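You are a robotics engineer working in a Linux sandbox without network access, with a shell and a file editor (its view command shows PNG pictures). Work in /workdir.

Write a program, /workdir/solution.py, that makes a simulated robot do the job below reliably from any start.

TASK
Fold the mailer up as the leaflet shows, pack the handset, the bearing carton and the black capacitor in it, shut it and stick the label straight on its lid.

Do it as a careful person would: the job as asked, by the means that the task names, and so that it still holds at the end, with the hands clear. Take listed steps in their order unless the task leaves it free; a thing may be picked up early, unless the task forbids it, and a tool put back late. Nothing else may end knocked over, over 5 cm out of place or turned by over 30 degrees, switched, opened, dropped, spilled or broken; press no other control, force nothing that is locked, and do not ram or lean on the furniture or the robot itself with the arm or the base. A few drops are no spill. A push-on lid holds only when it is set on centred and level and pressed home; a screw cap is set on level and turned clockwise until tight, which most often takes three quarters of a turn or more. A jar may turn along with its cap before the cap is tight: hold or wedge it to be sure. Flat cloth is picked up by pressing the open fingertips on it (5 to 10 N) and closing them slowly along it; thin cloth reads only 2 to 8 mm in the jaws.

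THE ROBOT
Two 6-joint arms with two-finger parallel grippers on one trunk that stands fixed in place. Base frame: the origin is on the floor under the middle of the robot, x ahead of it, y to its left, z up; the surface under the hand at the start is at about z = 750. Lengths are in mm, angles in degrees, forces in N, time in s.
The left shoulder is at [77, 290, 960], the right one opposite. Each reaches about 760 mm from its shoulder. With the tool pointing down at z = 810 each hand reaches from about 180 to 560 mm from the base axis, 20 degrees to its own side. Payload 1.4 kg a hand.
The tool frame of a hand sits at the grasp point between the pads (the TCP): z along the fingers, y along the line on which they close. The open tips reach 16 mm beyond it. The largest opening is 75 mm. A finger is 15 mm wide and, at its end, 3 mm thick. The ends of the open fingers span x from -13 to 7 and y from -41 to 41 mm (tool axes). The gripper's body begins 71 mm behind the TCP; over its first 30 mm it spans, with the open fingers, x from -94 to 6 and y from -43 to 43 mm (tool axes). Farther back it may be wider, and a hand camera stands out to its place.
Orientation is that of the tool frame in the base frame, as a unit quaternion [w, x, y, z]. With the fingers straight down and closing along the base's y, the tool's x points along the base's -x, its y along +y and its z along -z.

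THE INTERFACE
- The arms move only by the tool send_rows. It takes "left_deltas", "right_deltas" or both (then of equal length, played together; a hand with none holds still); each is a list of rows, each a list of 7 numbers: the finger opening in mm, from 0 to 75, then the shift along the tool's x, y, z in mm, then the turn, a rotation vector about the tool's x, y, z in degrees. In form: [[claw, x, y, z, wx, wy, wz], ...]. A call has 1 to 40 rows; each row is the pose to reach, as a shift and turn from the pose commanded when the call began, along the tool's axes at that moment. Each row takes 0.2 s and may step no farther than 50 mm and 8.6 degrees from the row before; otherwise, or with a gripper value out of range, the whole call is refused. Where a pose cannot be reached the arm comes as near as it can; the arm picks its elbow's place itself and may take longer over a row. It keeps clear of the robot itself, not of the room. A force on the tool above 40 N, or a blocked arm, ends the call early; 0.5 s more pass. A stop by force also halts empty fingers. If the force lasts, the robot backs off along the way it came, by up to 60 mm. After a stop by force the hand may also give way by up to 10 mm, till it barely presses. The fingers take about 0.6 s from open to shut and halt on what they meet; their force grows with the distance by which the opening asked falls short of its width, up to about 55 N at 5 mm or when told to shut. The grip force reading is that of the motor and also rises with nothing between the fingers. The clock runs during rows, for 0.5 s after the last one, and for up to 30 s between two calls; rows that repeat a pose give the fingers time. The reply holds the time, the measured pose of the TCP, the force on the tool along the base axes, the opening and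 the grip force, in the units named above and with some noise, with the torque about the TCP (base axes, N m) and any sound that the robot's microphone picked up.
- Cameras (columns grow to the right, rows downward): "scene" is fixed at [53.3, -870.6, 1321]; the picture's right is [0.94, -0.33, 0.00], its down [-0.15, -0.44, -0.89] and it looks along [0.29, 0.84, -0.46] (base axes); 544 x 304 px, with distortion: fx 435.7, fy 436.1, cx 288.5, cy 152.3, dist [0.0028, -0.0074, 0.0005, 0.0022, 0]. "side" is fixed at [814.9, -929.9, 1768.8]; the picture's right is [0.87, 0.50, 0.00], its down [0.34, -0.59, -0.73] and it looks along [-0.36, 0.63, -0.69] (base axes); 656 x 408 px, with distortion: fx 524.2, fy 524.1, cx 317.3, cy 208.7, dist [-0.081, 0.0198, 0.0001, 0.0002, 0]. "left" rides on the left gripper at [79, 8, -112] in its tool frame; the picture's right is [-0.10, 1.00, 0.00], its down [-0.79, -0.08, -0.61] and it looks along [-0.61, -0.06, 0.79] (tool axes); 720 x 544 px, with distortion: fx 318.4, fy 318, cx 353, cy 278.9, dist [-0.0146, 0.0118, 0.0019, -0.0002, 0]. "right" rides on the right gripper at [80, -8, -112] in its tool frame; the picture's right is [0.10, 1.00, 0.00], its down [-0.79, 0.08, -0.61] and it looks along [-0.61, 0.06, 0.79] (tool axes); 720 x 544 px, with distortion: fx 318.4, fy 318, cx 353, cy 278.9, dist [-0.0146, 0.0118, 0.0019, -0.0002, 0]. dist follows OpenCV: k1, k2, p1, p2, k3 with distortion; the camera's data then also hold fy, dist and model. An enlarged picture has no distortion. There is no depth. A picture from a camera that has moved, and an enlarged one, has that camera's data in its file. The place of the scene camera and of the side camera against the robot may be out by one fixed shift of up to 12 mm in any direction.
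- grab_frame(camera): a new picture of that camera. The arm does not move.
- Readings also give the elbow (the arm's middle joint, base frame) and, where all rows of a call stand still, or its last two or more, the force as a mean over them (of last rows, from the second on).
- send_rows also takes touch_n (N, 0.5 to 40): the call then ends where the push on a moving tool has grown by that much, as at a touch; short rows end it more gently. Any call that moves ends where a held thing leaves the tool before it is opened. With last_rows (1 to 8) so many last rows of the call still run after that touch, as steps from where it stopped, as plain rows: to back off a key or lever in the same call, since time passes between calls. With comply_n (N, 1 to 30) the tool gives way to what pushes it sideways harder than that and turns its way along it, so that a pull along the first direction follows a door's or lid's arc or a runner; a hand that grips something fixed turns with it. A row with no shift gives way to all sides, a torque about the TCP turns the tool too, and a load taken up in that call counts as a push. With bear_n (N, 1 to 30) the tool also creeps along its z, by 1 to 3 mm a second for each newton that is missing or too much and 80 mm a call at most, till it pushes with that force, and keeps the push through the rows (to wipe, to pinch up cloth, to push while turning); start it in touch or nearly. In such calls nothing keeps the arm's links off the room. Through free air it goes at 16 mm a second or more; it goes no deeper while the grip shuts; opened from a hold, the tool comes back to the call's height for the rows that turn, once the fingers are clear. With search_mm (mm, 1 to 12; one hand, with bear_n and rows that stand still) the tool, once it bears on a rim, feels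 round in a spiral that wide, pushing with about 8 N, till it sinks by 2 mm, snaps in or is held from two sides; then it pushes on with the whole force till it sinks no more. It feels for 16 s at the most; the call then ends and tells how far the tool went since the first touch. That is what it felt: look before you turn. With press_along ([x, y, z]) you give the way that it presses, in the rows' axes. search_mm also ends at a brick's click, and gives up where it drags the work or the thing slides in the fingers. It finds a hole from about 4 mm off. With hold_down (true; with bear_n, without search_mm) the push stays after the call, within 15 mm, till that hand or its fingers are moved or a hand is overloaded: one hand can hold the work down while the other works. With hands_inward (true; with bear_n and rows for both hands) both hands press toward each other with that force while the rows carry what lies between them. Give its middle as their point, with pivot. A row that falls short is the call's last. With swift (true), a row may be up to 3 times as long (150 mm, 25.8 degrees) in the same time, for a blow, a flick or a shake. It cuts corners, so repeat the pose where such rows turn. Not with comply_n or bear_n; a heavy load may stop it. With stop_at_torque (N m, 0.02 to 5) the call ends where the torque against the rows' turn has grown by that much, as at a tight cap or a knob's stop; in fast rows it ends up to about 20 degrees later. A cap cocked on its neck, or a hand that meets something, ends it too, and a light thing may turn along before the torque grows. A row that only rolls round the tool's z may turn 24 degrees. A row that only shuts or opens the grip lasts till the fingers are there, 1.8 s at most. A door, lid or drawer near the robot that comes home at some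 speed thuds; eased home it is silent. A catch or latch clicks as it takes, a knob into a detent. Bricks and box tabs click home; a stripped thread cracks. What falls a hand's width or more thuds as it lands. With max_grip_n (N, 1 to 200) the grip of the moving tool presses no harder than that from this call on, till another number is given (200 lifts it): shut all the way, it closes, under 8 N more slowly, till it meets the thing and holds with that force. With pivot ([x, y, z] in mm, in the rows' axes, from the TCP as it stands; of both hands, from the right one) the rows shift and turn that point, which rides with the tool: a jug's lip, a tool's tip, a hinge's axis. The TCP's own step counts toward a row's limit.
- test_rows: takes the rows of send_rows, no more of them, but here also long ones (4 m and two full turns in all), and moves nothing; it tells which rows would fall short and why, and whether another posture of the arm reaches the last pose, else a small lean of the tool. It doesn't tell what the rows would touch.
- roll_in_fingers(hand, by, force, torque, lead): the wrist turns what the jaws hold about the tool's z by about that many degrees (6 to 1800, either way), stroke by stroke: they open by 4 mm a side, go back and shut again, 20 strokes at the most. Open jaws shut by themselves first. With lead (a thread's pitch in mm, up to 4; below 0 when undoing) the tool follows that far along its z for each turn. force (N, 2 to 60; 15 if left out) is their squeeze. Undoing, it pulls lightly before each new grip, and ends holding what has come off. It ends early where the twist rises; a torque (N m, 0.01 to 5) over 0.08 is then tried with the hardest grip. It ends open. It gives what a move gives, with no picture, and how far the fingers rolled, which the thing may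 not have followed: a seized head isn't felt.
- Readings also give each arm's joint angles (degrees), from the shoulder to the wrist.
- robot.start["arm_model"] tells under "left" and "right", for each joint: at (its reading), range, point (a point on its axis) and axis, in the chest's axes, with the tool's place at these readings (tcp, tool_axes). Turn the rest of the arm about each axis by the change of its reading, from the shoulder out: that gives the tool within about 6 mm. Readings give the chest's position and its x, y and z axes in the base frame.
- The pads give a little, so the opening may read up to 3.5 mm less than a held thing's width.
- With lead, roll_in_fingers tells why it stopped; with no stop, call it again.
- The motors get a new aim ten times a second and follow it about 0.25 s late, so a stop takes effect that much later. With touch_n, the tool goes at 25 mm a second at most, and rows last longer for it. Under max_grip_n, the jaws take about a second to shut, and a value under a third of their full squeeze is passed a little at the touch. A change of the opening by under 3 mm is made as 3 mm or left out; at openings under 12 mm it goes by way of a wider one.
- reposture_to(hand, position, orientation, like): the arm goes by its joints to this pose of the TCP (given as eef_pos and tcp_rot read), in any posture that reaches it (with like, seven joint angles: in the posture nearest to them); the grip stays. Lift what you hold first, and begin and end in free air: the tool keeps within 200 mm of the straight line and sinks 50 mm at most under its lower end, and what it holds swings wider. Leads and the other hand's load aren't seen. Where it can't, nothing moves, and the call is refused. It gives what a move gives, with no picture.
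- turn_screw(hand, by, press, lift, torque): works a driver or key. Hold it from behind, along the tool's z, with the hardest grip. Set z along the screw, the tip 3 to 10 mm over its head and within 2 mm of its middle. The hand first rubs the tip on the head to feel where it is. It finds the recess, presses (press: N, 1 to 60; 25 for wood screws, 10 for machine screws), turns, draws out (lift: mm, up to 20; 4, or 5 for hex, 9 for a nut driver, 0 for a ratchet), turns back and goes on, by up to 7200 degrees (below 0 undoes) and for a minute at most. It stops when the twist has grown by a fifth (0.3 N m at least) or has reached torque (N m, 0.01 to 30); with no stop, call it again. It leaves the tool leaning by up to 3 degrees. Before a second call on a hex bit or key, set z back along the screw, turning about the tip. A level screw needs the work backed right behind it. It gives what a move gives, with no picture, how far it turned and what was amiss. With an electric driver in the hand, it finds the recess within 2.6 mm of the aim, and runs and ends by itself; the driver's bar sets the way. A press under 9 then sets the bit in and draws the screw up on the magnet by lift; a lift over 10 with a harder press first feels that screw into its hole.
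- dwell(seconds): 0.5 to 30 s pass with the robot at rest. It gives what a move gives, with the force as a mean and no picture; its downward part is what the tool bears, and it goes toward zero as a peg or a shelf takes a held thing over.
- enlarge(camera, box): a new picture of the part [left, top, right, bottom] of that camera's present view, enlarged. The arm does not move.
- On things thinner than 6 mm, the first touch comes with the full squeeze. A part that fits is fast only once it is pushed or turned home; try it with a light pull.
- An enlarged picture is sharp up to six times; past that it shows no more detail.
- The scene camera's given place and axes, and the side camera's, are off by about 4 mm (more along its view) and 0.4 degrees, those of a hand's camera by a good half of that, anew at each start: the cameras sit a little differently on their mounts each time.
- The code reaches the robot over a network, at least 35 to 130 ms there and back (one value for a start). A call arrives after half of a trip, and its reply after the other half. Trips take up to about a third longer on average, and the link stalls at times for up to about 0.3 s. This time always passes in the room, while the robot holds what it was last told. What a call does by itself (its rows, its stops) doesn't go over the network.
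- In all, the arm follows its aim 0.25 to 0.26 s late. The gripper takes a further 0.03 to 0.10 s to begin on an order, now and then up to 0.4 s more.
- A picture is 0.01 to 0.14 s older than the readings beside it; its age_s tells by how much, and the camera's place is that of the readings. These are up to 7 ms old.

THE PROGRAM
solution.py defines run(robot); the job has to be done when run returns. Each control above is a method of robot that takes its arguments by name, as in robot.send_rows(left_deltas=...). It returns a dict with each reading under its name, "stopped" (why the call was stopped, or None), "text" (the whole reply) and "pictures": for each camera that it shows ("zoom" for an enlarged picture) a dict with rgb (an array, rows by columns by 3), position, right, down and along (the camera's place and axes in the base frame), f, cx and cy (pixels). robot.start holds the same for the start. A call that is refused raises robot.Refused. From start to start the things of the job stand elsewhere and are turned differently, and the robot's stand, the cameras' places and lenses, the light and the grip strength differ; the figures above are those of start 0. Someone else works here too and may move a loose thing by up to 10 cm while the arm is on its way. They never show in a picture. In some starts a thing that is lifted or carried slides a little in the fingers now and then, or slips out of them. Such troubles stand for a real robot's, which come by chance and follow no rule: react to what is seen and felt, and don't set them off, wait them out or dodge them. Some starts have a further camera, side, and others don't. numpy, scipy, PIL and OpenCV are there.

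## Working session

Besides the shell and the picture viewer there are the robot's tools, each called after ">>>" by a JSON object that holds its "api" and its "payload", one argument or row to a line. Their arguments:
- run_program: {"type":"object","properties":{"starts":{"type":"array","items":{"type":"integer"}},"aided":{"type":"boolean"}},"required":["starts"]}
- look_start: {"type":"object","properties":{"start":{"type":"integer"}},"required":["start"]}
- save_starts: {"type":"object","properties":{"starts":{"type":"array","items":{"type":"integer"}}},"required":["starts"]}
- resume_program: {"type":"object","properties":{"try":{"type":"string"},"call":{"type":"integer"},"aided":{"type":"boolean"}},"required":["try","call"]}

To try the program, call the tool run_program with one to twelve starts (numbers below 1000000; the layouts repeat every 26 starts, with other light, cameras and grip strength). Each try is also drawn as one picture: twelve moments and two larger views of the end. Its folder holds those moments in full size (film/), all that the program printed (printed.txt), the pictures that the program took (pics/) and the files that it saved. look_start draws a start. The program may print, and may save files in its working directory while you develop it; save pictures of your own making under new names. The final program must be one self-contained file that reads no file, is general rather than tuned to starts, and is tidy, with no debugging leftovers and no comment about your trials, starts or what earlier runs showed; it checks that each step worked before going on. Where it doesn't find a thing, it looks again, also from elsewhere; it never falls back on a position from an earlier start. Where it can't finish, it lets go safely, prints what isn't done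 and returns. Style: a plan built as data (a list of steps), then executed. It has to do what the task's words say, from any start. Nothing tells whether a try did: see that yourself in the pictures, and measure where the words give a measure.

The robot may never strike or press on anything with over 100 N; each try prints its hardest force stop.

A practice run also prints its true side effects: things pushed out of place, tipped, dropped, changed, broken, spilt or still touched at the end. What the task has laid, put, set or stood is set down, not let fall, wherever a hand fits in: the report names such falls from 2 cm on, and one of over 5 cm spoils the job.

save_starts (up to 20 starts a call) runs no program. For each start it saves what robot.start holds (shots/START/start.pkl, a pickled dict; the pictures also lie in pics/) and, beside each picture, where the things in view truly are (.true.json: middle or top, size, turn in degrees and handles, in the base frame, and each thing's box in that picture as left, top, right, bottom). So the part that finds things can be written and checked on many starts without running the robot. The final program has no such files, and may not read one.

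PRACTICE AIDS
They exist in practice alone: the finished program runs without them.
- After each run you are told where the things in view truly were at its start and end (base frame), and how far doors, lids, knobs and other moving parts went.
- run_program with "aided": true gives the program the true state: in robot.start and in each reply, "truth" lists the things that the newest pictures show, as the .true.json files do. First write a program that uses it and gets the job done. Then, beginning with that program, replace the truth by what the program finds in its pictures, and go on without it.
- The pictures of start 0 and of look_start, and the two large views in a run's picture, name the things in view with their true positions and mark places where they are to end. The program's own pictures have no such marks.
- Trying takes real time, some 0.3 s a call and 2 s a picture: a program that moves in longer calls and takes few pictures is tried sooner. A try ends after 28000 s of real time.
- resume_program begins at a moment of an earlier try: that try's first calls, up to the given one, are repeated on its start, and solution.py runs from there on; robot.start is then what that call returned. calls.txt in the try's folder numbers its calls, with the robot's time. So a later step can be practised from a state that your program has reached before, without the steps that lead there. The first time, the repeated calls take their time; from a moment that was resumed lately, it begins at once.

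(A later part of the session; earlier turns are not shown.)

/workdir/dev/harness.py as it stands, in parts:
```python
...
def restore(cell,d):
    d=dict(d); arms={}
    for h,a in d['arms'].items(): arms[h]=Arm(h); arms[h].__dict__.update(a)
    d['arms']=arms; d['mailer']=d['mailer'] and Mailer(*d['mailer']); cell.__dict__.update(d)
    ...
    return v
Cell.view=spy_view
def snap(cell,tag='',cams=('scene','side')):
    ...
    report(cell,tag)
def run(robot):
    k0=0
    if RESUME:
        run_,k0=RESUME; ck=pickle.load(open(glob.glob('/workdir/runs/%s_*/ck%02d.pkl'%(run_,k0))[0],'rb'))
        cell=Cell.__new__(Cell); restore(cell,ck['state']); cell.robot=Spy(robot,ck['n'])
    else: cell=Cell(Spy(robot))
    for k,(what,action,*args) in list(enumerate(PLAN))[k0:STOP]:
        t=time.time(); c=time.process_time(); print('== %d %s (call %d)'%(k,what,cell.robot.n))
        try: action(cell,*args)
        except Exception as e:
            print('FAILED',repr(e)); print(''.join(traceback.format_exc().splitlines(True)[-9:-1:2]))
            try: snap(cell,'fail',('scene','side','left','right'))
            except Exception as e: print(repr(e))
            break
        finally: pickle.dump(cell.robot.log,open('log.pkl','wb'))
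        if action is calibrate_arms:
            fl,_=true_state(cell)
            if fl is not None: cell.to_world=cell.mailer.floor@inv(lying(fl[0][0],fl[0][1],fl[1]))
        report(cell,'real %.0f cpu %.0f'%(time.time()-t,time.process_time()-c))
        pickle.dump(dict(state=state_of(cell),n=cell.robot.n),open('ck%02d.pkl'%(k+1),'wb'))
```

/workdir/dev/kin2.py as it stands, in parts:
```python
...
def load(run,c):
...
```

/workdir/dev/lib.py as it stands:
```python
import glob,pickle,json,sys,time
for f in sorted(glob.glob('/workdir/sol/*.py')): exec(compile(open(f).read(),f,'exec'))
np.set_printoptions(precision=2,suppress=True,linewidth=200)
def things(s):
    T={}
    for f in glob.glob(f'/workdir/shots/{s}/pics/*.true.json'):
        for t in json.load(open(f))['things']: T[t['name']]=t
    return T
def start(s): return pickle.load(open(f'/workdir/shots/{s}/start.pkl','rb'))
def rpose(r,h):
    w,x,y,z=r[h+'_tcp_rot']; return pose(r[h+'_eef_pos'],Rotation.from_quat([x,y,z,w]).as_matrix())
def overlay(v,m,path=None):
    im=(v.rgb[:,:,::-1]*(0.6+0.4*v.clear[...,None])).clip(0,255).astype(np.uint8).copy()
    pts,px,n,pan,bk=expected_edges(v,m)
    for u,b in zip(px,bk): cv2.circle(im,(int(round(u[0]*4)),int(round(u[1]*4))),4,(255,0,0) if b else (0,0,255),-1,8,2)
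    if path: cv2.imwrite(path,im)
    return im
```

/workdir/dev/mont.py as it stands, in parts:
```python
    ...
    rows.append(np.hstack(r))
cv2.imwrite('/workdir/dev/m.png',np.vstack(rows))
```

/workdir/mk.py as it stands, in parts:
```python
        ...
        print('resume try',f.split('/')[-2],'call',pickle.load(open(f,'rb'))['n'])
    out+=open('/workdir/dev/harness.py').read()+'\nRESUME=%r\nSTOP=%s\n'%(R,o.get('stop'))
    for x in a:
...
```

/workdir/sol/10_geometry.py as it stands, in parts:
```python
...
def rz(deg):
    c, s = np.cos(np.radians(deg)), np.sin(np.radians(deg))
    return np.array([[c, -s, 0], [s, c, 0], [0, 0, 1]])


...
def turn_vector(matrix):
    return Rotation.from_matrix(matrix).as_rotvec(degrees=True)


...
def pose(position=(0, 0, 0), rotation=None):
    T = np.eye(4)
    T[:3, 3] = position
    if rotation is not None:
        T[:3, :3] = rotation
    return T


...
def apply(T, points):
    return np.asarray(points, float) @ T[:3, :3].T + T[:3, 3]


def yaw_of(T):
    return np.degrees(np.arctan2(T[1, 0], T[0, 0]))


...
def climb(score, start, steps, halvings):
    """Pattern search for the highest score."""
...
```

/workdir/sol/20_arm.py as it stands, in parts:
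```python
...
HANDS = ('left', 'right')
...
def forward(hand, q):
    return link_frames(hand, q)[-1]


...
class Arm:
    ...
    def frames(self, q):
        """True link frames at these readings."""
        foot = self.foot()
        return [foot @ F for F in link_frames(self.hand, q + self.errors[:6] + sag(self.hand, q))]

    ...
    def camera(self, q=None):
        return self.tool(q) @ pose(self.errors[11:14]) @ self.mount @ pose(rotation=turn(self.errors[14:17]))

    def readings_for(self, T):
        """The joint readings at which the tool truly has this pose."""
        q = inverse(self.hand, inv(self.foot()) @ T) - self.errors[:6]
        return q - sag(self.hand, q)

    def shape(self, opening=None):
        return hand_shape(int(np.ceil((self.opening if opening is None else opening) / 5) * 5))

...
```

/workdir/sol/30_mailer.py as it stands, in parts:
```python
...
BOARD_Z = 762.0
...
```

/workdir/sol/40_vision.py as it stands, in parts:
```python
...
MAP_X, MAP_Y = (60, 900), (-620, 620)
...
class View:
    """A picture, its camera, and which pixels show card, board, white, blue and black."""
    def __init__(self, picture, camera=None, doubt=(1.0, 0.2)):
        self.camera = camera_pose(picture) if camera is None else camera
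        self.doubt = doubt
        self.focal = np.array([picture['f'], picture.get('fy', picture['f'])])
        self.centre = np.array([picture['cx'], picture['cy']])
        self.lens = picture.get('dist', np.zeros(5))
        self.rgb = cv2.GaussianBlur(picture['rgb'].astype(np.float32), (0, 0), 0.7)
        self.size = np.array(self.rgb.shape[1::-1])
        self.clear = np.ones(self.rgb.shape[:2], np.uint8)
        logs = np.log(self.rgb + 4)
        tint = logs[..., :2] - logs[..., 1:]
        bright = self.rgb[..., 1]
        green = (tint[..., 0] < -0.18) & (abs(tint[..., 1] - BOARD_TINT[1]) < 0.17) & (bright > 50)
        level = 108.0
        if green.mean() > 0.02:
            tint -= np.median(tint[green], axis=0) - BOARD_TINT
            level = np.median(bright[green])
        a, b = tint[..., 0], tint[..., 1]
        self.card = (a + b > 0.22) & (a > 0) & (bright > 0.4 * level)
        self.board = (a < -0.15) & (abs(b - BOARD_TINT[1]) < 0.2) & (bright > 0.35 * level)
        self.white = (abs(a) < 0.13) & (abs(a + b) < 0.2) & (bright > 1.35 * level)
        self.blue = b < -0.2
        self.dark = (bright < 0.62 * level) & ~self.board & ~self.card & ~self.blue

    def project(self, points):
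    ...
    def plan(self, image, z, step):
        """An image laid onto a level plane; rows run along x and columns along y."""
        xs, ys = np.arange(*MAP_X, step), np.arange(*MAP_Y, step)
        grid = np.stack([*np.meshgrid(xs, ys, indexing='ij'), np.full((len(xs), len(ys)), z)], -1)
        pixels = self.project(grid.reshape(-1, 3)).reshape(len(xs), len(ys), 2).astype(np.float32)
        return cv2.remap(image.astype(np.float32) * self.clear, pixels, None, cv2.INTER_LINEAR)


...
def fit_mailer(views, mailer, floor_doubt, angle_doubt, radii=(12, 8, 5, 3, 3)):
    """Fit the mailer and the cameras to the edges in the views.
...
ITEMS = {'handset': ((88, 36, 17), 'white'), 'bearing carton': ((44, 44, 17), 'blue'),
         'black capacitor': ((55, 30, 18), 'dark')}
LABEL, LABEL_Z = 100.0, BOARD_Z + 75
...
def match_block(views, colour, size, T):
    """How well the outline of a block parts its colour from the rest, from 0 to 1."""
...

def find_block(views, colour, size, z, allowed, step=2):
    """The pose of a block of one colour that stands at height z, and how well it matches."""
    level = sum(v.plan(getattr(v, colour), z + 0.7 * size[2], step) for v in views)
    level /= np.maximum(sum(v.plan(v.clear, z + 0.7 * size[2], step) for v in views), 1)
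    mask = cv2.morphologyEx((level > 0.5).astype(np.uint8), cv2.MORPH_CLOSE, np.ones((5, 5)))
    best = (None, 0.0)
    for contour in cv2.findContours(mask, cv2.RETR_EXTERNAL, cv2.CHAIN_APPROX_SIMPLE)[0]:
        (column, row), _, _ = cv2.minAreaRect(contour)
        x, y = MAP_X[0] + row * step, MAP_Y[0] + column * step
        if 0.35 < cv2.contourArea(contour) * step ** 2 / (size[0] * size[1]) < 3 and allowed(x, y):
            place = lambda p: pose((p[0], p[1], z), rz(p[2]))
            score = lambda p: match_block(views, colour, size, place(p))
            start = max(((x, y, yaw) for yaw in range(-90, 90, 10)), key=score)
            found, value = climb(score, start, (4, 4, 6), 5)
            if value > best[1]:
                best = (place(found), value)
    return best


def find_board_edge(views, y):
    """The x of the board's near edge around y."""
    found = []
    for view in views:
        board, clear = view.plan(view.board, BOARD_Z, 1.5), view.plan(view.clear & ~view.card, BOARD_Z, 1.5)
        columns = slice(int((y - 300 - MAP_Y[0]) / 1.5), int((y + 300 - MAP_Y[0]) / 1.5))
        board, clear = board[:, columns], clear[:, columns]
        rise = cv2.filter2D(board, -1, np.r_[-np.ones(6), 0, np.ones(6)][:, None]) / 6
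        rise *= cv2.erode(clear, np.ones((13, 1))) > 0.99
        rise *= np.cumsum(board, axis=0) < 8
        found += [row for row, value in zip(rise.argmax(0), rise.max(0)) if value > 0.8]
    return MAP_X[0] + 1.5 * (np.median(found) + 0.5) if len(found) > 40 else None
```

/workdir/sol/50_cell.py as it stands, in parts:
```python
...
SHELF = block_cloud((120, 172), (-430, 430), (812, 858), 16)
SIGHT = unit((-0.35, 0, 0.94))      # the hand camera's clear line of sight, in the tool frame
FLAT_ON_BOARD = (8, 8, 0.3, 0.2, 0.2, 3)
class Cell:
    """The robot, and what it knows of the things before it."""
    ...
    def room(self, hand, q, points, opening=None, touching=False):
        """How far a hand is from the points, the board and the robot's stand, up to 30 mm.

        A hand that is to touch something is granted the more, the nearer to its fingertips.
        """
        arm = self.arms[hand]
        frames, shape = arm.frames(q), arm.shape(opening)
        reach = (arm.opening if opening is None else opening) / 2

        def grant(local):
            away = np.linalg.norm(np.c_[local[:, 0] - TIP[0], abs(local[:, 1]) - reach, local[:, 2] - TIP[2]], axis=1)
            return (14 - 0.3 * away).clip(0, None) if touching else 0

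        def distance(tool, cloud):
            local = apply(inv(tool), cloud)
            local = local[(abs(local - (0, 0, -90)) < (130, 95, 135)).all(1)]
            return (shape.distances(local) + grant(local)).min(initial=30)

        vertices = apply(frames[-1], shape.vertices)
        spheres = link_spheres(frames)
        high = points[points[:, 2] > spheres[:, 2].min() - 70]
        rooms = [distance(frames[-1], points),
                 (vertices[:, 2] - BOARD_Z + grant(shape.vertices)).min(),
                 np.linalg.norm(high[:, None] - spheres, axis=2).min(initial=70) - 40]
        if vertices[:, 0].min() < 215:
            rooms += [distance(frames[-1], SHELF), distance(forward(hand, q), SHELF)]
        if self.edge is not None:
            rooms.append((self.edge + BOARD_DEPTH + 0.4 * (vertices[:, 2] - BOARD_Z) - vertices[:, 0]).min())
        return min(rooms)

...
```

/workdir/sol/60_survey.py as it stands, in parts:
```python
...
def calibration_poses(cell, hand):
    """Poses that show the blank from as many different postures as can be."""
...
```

>>> {"api": "run_program", "payload": {
  "starts": [4,0],
  "aided": true
}}

```text
start 4: the program ran to its end; ended at 76 s after 71 calls; force stops 0; side effects: none; picture: runs/025_start4/film.png
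truly, at the start (base frame, mm): mailer middle [437.0, 10.0, 763.0], turned -90.0 degrees; handset middle [420.0, 396.0, 770.0], turned -44.0 degrees; mailer inside top [441.0, 10.0, 764.0], turned -90.0 degrees; bearing carton middle [320.0, 214.0, 770.0], turned 106.0 degrees; black capacitor middle [486.0, 304.0, 771.0], turned -36.0 degrees; label middle [477.0, -310.0, 837.0], turned -90.0 degrees; mailer right front ear middle [352.0, -98.0, 763.0], turned to -0.0 degrees (shut 90.0, open 0.0); mailer front wall middle [350.0, 10.0, 763.0], turned to 0.0 degrees (shut 90.0, open 0.0); mailer left front ear middle [352.0, 118.0, 763.0], turned to -0.0 degrees (shut 90.0, open 0.0); mailer left inner wall middle [437.0, 193.0, 763.0], turned to -0.0 degrees (shut 90.0, open 0.0); mailer left wall top middle [437.0, 160.0, 763.0], turned to -0.0 degrees (shut 90.0, open 0.0); mailer left outer wall middle [437.0, 127.0, 763.0], turned to 0.0 degrees (shut 90.0, open 0.0); mailer right outer wall middle [437.0, -107.0, 763.0], turned to 0.0 degrees (shut 90.0, open 0.0); mailer right wall top middle [437.0, -140.0, 763.0], turned to -0.0 degrees (shut 90.0, open 0.0); mailer right inner wall middle [437.0, -173.0, 763.0], turned to -0.0 degrees (shut 90.0, open 0.0); mailer left back ear middle [522.0, 118.0, 763.0], turned to 0.0 degrees (shut 90.0, open 0.0)
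truly, at the end (base frame, mm): mailer middle [437.0, 10.0, 763.0], turned -90.0 degrees; handset middle [420.0, 396.0, 770.0], turned -44.0 degrees; mailer inside top [441.0, 10.0, 764.0], turned -90.0 degrees; bearing carton middle [320.0, 214.0, 770.0], turned 106.0 degrees; black capacitor middle [486.0, 304.0, 771.0], turned -36.0 degrees; label middle [477.0, -310.0, 837.0], turned -90.0 degrees; label feeder middle [510.0, -310.0, 799.0], turned -90.0 degrees; mailer left inner wall middle [437.0, 193.0, 763.0], turned to -0.0 degrees (shut 90.0, open 0.0); mailer right inner wall middle [437.0, -173.0, 763.0], turned to -0.0 degrees (shut 90.0, open 0.0); mailer left wall top middle [437.0, 160.0, 763.0], turned to -0.0 degrees (shut 90.0, open 0.0); mailer right wall top middle [437.0, -140.0, 763.0], turned to -0.0 degrees (shut 90.0, open 0.0); mailer left front ear middle [352.0, 118.0, 763.0], turned to -0.0 degrees (shut 90.0, open 0.0); mailer left outer wall middle [437.0, 127.0, 763.0], turned to 0.0 degrees (shut 90.0, open 0.0); mailer right front ear middle [352.0, -98.0, 763.0], turned to -0.0 degrees (shut 90.0, open 0.0); mailer right outer wall middle [437.0, -107.0, 763.0], turned to 0.0 degrees (shut 90.0, open 0.0); mailer left back ear middle [522.0, 118.0, 763.0], turned to 0.0 degrees (shut 90.0, open 0.0)
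truly, parts that move: mailer right front ear turns from 90 (shut) to 0 (open) degrees: -0 at the start, -0 to -0 on the way, -0 at the end; mailer front wall turns from 90 (shut) to 0 (open) degrees: 0 at the start, 0 to 0 on the way, 0 at the end; mailer left front ear turns from 90 (shut) to 0 (open) degrees: -0 at the start, -0 to -0 on the way, -0 at the end; mailer left inner wall turns from 90 (shut) to 0 (open) degrees: -0 at the start, -0 to -0 on the way, -0 at the end; mailer left wall top turns from 90 (shut) to 0 (open) degrees: -0 at the start, -0 to -0 on the way, -0 at the end; mailer left outer wall turns from 90 (shut) to 0 (open) degrees: 0 at the start, 0 to 0 on the way, 0 at the end; mailer right outer wall turns from 90 (shut) to 0 (open) degrees: 0 at the start, 0 to 0 on the way, 0 at the end; mailer right wall top turns from 90 (shut) to 0 (open) degrees: -0 at the start, -0 to -0 on the way, -0 at the end
== 0 find the blank (call 0)
   [0 t0 real 0 cpu 0] M [440.    0.  762.8] yaw 0.0 (true [437.  10. 763.] 0 tilt 0) 
== 1 calibrate the arms (call 0)
   [52 t58 real 64 cpu 5] M [431.3   8.1 762.8] yaw 0.0 (true [431.3   8.1 763. ] 0 tilt 0) 
== 2 find the items and the label (call 52)
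   [71 t76 real 21 cpu 2] M [431.3   8.1 762.8] yaw 0.0 (true [431.3   8.1 763. ] 0 tilt 0) 
== 3 show (call 71)
edge 291.75 label [ 471.2 -314.   837. ] -0.37500000000000006 W [-5.7 -2.   0. ] 0.01763410429231555 fixed {'scene': (array([ 0.3, 18.8,  0.6]), array([ 0.2, -0.3, -0.2])), 'side': (array([-16.5,   0.7,   2.2]), array([-0.2,  0.2,  0.3]))}
handset [420.  396.9 762. ] 45.5
bearing carton [317.9 215.3 762. ] -73.375
black capacitor [684.  -21.5 762. ] 17.875
[-0.2 -0.4 -0.3  2.3 -1.3 -1.1  3.8  0.2 -4.1  0.6 -0.7  1.1 -0.2 -3.5  0.1 -0.   0. ]
[ 0.2 -1.  -0.4  0.2  0.2 -4.  -3.8 -0.2 -4.4 -0.5 -0.4  1.2  1.6  0.4 -0.1  0.1  0.1]
   [71 t76 real 0 cpu 0] M [431.3   8.1 762.8] yaw 0.0 (true [431.3   8.1 763. ] 0 tilt 0)

start 0: the program ran to its end; ended at 34 s after 32 calls; force stops 0; side effects: none; picture: runs/025_start0/film.png
truly, at the start (base frame, mm): mailer middle [337.0, -90.0, 763.0], turned -90.0 degrees; handset middle [257.0, 289.0, 770.0], turned 30.0 degrees; mailer inside top [341.0, -90.0, 764.0], turned -90.0 degrees; bearing carton middle [340.0, 298.0, 770.0], turned -171.0 degrees; black capacitor middle [414.0, 258.0, 771.0], turned 12.0 degrees; label middle [377.0, -410.0, 837.0], turned -90.0 degrees; mailer left inner wall middle [337.0, 93.0, 763.0], turned to -0.0 degrees (shut 90.0, open 0.0); mailer left wall top middle [337.0, 60.0, 763.0], turned to -0.0 degrees (shut 90.0, open 0.0); mailer left outer wall middle [337.0, 27.0, 763.0], turned to 0.0 degrees (shut 90.0, open 0.0); mailer left front ear middle [252.0, 18.0, 763.0], turned to -0.0 degrees (shut 90.0, open 0.0); mailer front wall middle [250.0, -90.0, 763.0], turned to 0.0 degrees (shut 90.0, open 0.0); mailer left back ear middle [422.0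, 18.0, 763.0], turned to 0.0 degrees (shut 90.0, open 0.0); mailer right front ear middle [252.0, -198.0, 763.0], turned to -0.0 degrees (shut 90.0, open 0.0); mailer right outer wall middle [337.0, -207.0, 763.0], turned to 0.0 degrees (shut 90.0, open 0.0); mailer right wall top middle [337.0, -240.0, 763.0], turned to -0.0 degrees (shut 90.0, open 0.0); mailer back wall middle [424.0, -90.0, 763.0], turned to -0.0 degrees (shut 90.0, open 0.0)
truly, at the end (base frame, mm): mailer middle [337.0, -90.0, 763.0], turned -90.0 degrees; handset middle [257.0, 289.0, 770.0], turned 30.0 degrees; mailer inside top [341.0, -90.0, 764.0], turned -90.0 degrees; bearing carton middle [340.0, 298.0, 770.0], turned -171.0 degrees; black capacitor middle [414.0, 258.0, 771.0], turned 12.0 degrees; label middle [377.0, -410.0, 837.0], turned -90.0 degrees; label feeder middle [410.0, -410.0, 799.0], turned -90.0 degrees; mailer right inner wall middle [337.0, -273.0, 763.0], turned to -0.0 degrees (shut 90.0, open 0.0); mailer right wall top middle [337.0, -240.0, 763.0], turned to -0.0 degrees (shut 90.0, open 0.0); mailer right outer wall middle [337.0, -207.0, 763.0], turned to 0.0 degrees (shut 90.0, open 0.0); mailer right front ear middle [252.0, -198.0, 763.0], turned to -0.0 degrees (shut 90.0, open 0.0); mailer right back ear middle [422.0, -198.0, 763.0], turned to 0.0 degrees (shut 90.0, open 0.0); mailer right lid wing middle [511.0, -191.0, 763.0], turned to 0.0 degrees (shut 90.0, open 0.0); mailer left inner wall middle [337.0, 93.0, 763.0], turned to -0.0 degrees (shut 90.0, open 0.0); mailer front wall middle [250.0, -90.0, 763.0], turned to 0.0 degrees (shut 90.0, open 0.0); mailer back wall middle [424.0, -90.0, 763.0], turned to -0.0 degrees (shut 90.0, open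 0.0)
truly, parts that move: mailer left inner wall turns from 90 (shut) to 0 (open) degrees: -0 at the start, -0 to -0 on the way, -0 at the end; mailer left wall top turns from 90 (shut) to 0 (open) degrees: -0 at the start, -0 to -0 on the way, -0 at the end; mailer left outer wall turns from 90 (shut) to 0 (open) degrees: 0 at the start, 0 to 0 on the way, 0 at the end; mailer left front ear turns from 90 (shut) to 0 (open) degrees: -0 at the start, -0 to -0 on the way, -0 at the end; mailer front wall turns from 90 (shut) to 0 (open) degrees: 0 at the start, 0 to 0 on the way, 0 at the end; mailer left back ear turns from 90 (shut) to 0 (open) degrees: 0 at the start, 0 to 0 on the way, 0 at the end; mailer right front ear turns from 90 (shut) to 0 (open) degrees: -0 at the start, -0 to -0 on the way, -0 at the end; mailer right outer wall turns from 90 (shut) to 0 (open) degrees: 0 at the start, 0 to 0 on the way, 0 at the end
== 0 find the blank (call 0)
   [0 t0 real 0 cpu 0] M [325.  -85.  762.8] yaw 0.0 (true [337. -90. 763.] 0 tilt 0) 
== 1 calibrate the arms (call 0)
FAILED Trouble('a move is out of reach: right hand would fall short: row 24, 25 (row 24: joint 4 at its end (1 is at the shoulder); short by 24.0 mm and 290.0 degrees; another posture of the arm reaches the last pose)')
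  File "solution.py", line 1059, in calibrate_arms
    ~~~~~~~~~~~^^^^^^^^^^^^^
    self.drive({hand: path}, speed)
  File "solution.py", line 901, in drive

   [32 t33 fail] M [325.  -85.  762.8] yaw 0.0 (true [337. -90. 763.] 0 tilt 0)
```

```bash
cd /workdir && cat >> dev/lib.py <<'E'
exec(open('/workdir/dev/harness.py').read().split('def run(robot)')[0].replace('Cell.view=spy_view',''))
np.set_printoptions(precision=1,suppress=True,linewidth=200)
def rundir(r): return glob.glob('/workdir/runs/%s*'%r)[0]
def load_cell(r,k):
    c=Cell.__new__(Cell); restore(c,pickle.load(open(rundir(r)+'/ck%02d.pkl'%k,'rb'))['state']); return c
def load_view(r,n):
    d=pickle.load(open(rundir(r)+'/v%04d.pkl'%n,'rb')); v=View(d['pic'],d['camera'],(1,.2) if d['name'] in HANDS else (1,.08))
    v.clear=np.unpackbits(d['clear'])[:v.clear.size].reshape(v.clear.shape); c=Cell.__new__(Cell); restore(c,d['state']); v.name=d['name']; v.raw=d['pic']['rgb']
    class R: truth=d['truth']
    c.robot=R; return v,c
def view_numbers(r): return sorted(int(f[-8:-4]) for f in glob.glob(rundir(r)+'/v*.pkl'))
def sheet(ims,cols,W,path='/workdir/dev/m.png'):
    ims=[cv2.resize(i,(W,int(i.shape[0]*W/i.shape[1])),interpolation=cv2.INTER_AREA) for i in ims]; rows=[]
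    for i in range(0,len(ims),cols):
        r=ims[i:i+cols]; H=max(a.shape[0] for a in r)
        rows.append(np.hstack([np.pad(a,((0,H-a.shape[0]),(0,0),(0,0))) for a in r]+[np.zeros((H,W,3),np.uint8)]*(cols-len(r))))
    cv2.imwrite(path,np.vstack(rows))
def label_im(im,t):
    im=np.ascontiguousarray(im); cv2.putText(im,t,(4,24),0,.8,(0,0,255),2); return im
E
cat > dev/v.py <<'E'
# v.py run cols width [o] n n n-m ...   (o: overlay belief)
exec(open('/workdir/dev/lib.py').read())
r=sys.argv[1]; a=sys.argv[4:]; N=view_numbers(r); sel=[]
for x in a:
    if x=='o': continue
    if x.startswith('-'): sel+=N[int(x):]
    elif '-' in x: lo,hi=map(int,x.split('-')); sel+=[n for n in N if lo<=n<=hi]
    else: sel.append(int(x))
ims=[]
for n in sel:
    v,c=load_view(r,n); ims.append(label_im(overlay(v,c.mailer) if 'o' in a else v.raw[:,:,::-1].copy(),'%d %s'%(n,v.name)))
sheet(ims,int(sys.argv[2]),int(sys.argv[3])); print(sel)
E
python3 dev/v.py 025_start4 3 500 o 51-71; python3 - <<'E'
exec(open('/workdir/dev/lib.py').read())
v,c=load_view('025_start0',view_numbers('025_start0')[-1])
print([a.joints for a in c.arms.values()])
for T in calibration_poses(c,'right'): print(c.arms['right'].readings_for(T),apply(T,(-44,0,-166.3)))
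E
```

```text
[51, 52, 55, 58, 61, 66, 69]
[array([-19.6,   3. , 103.4,  63. ,  86.7, -19.1]), array([-19.4,   2.5, 104. ,  63.3,  86.8, -18.8])]
[ 88.2  28.2  99.5  67.8 134.  -93. ] [  71.4   54.3 1015.2]
[ 30.6  10.4 108.9  47.7  70.1 -79.6] [ 340.6 -133.7 1075.1]
[ 53.8 -17.7 141.5  25.9 108.6 -73.4] [ 185.3 -128.8 1057.1]
[ 33.6  32.5  66.8  72.5  86.1 -60.2] [ 413.6  -65.4 1122.9]
[ 44.2  -7.8 125.7  45.6 106.8  29.7] [ 238.  -126.8 1085.5]
[  5.7   3.7 125.   38.2  67.9  92. ] [ 339.5 -272.3 1041.3]
[ 47.9  20.9  84.9  70.9  94.1 103.9] [ 308.6  -25.2 1118.8]
```

View /workdir/dev/m.png

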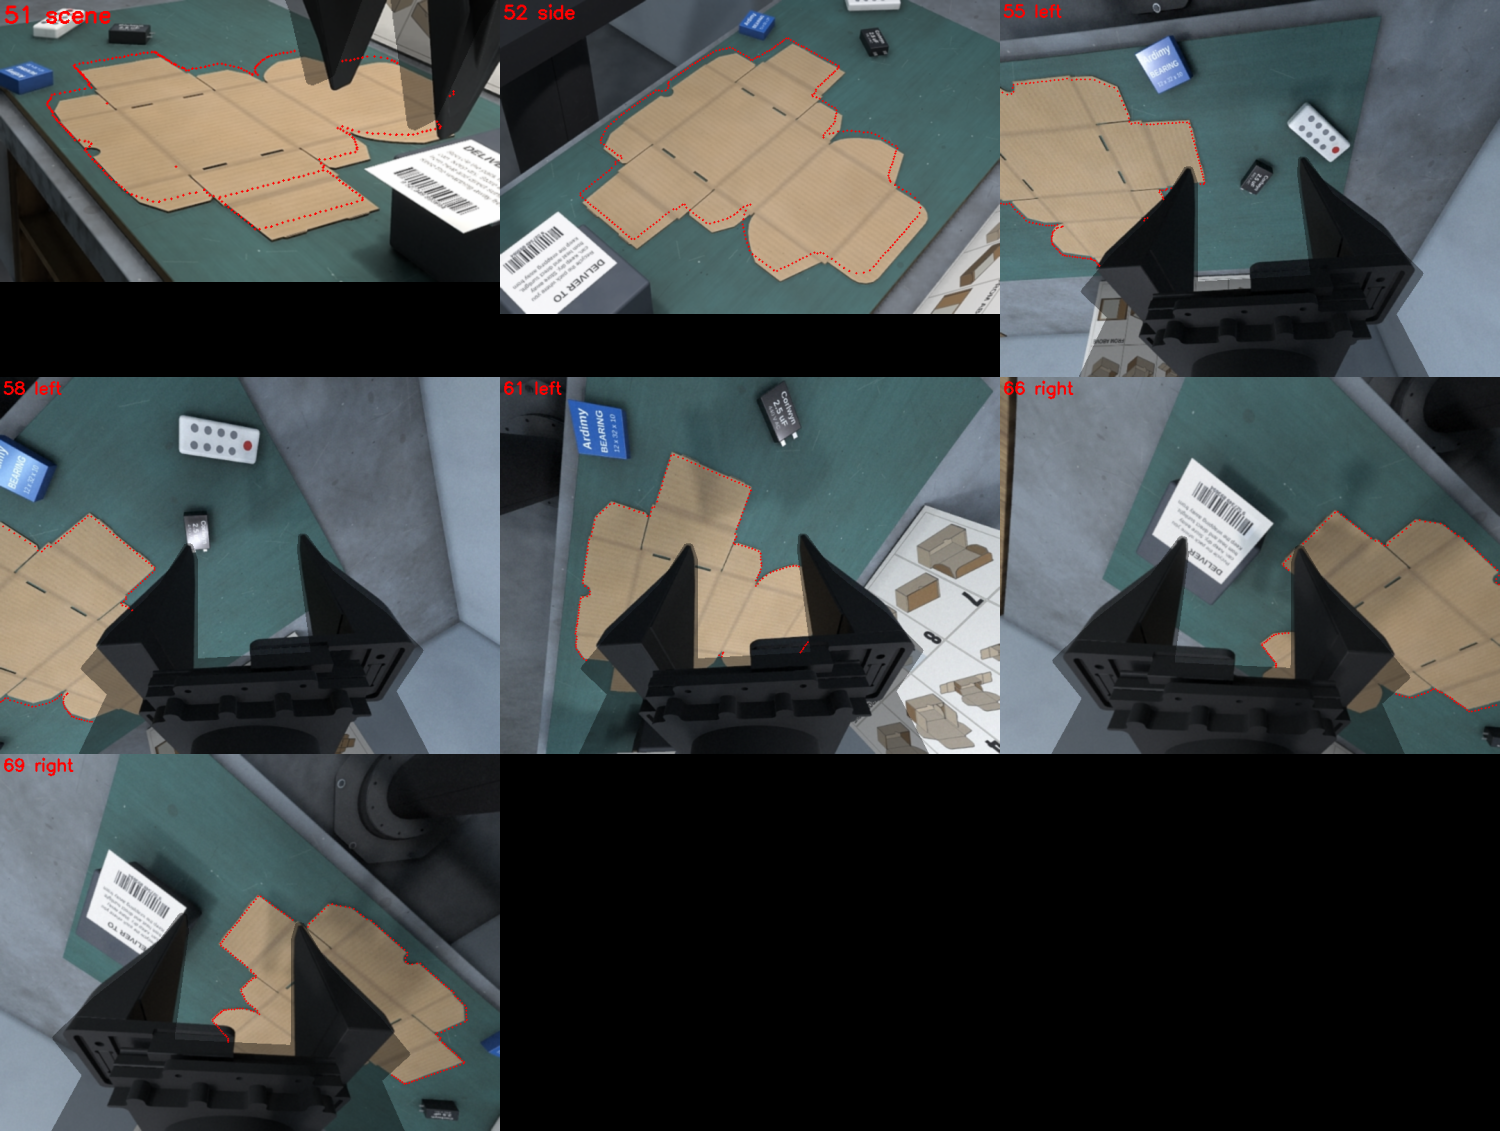

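```bash
cd /workdir && python3 - <<'E'
s=open('sol/40_vision.py').read()
s=s.replace("""        self.dark = (bright < 0.62 * level) & ~self.board & ~self.card & ~self.blue
""","""        self.thing = ~self.board & ~self.card
        self.dark = (bright < 0.8 * level) & self.thing & ~self.blue
""")
a=s.index("def find_block("); b=s.index("def find_board_edge")
s=s[:a]+'''def find_block(views, colour, size, z, allowed, step=2):
    """The pose of a block of one colour that stands at height z, and how well it matches."""
    outline = 'thing' if size[2] else colour
    seen = np.maximum(sum(v.plan(v.clear, z + 0.7 * size[2], step) for v in views), 1)
    shape, tone = (sum(v.plan(getattr(v, kind), z + 0.7 * size[2], step) for v in views) / seen for kind in (outline, colour))
    mask = cv2.morphologyEx((shape > 0.6).astype(np.uint8), cv2.MORPH_OPEN, np.ones((2, 2)))
    best = (None, 0.0)
    for image in (mask, cv2.morphologyEx((tone > 0.4).astype(np.uint8), cv2.MORPH_CLOSE, np.ones((5, 5)))):
        for contour in cv2.findContours(image, cv2.RETR_EXTERNAL, cv2.CHAIN_APPROX_SIMPLE)[0]:
            (column, row), _, _ = cv2.minAreaRect(contour)
            x, y = MAP_X[0] + row * step, MAP_Y[0] + column * step
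            if not (0.4 < cv2.contourArea(contour) * step ** 2 / (size[0] * size[1]) < 2.5 and allowed(x, y)):
                continue
            if tone[cv2.drawContours(np.zeros_like(image), [contour], 0, 1, -1) > 0].mean() > 0.3:
                place = lambda p: pose((p[0], p[1], z), rz(p[2]))
                score = lambda p: match_block(views, outline, size, place(p))
                found, value = climb(score, max(((x, y, yaw) for yaw in range(-90, 90, 10)), key=score), (4, 4, 6), 5)
                if value > best[1]:
                    best = (place(found), value)
    return best


'''+s[b:]
open('sol/40_vision.py','w').write(s)
s=open('sol/50_cell.py').read()
s=s.replace("""        if vertices[:, 0].min() < 215:
            rooms += [distance(frames[-1], SHELF), distance(forward(hand, q), SHELF)]
""","""        if vertices[:, 0].min() < 215:
            rooms += [distance(frames[-1], SHELF), distance(forward(hand, q), SHELF),
                      np.linalg.norm(vertices[:, :2] - MAST, axis=1).min() - 70,
                      np.linalg.norm(spheres[:, :2] - MAST, axis=1).min() - 110]
""").replace("SIGHT = unit","MAST = np.array([30.0, 0.0])\nSIGHT = unit")
open('sol/50_cell.py','w').write(s)
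E
python3 - <<'E'
exec(open('/workdir/dev/lib.py').read())
V=[]
for n in (55,58,61,66,69):
    v,c=load_view('025_start4',n); C=v.camera; V.append(load_view('025_start4',n)[0]); v.doubt=(10,2)
    m,_,sh=fit_mailer([v],c.mailer,np.full(6,1e-3),{}); print(n,v.camera[:3,3]-C[:3,3],turn_vector(v.camera[:3,:3]@C[:3,:3].T),sh,c.arms[v.name].joints)
for vs in (V[:1],V[1:2],V[2:3],V[:2],V[:3]):
  for n,(size,col) in ITEMS.items():
    t=time.time(); P,val=find_block(vs,col,size,BOARD_Z,lambda x,y:290<x<730)
    print(n,None if P is None else (P[:3,3]+(5.7,2,0),yaw_of(P)),round(val,2),round(time.time()-t,1),end=' | ')
  print()
print(find_block(V[3:],'white',(100,100,0),LABEL_Z,lambda x,y:290<x<730))
sheet([np.dstack([v.blue*255,v.board*120+v.white*255,v.card*200+v.white*255+v.dark*90]).clip(0,255).astype(np.uint8) for v in V[:4]],4,380)
E
```

```text
55 [0.2 0.2 0.7] [-0.3 -0.3  0.3] 0.9463087248322147 [-0.1 17.4 93.  67.8 90.6  0.6]
58 [-0.3  1.3 -0.8] [-0.6 -0.2  0.4] 0.9622641509433962 [  1.9  40.7  61.5  76.2 105.5 -27.1]
61 [ 0.3  0.  -1.2] [-0.4  0.   0.1] 0.9371069182389937 [ 25.6  37.   67.7  72.  105.1 -33.6]
66 [-0.1 -0.1 -0.6] [0.4 0.  0.1] 0.9927007299270073 [ 12.1  34.9  71.2  77.5 103.7 -13.2]
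69 [ 0.1  0.1 -0.4] [0.2 0.1 0.1] 0.9295774647887324 [ 25.1  26.3  84.6  76.3 102.9   0. ]
handset (array([418.9, 397.2, 762. ]), np.float64(45.5)) 0.75 0.1 | bearing carton (array([316.8, 218.6, 762. ]), np.float64(-74.875)) 0.51 0.1 | black capacitor (array([480.2, 306.7, 762. ]), np.float64(-31.375)) 0.61 0.2 | 
handset (array([419.4, 396.8, 762. ]), np.float64(45.12500000000001)) 0.87 0.1 | bearing carton (array([317.9, 219.4, 762. ]), np.float64(-76.125)) 0.51 0.1 | black capacitor (array([512.2, 145.8, 762. ]), np.float64(-60.75)) 0.14 0.1 | 
handset None 0.0 0.1 | bearing carton (array([319.8, 215.5, 762. ]), np.float64(-73.0)) 0.56 0.1 | black capacitor (array([486.1, 305.8, 762. ]), np.float64(-36.375)) 0.72 0.1 | 
handset (array([419.2, 396.8, 762. ]), np.float64(45.12500000000001)) 0.78 0.2 | bearing carton (array([318.2, 215.9, 762. ]), np.float64(-74.75)) 0.56 0.1 | black capacitor (array([480. , 307.8, 762. ]), np.float64(-37.0)) 0.64 0.3 | 
handset (array([419.2, 396.8, 762. ]), np.float64(45.12500000000001)) 0.78 0.2 | bearing carton (array([318.5, 215.9, 762. ]), np.float64(-75.125)) 0.51 0.2 | black capacitor (array([483.5, 306. , 762. ]), np.float64(-36.0)) 0.63 0.4 | 
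(array([[  -0. ,    1. ,    0. ,  471.2],
       [  -1. ,   -0. ,    0. , -314. ],
       [   0. ,    0. ,    1. ,  837. ],
       [   0. ,    0. ,    0. ,    1. ]]), np.float32(0.7795994))
```

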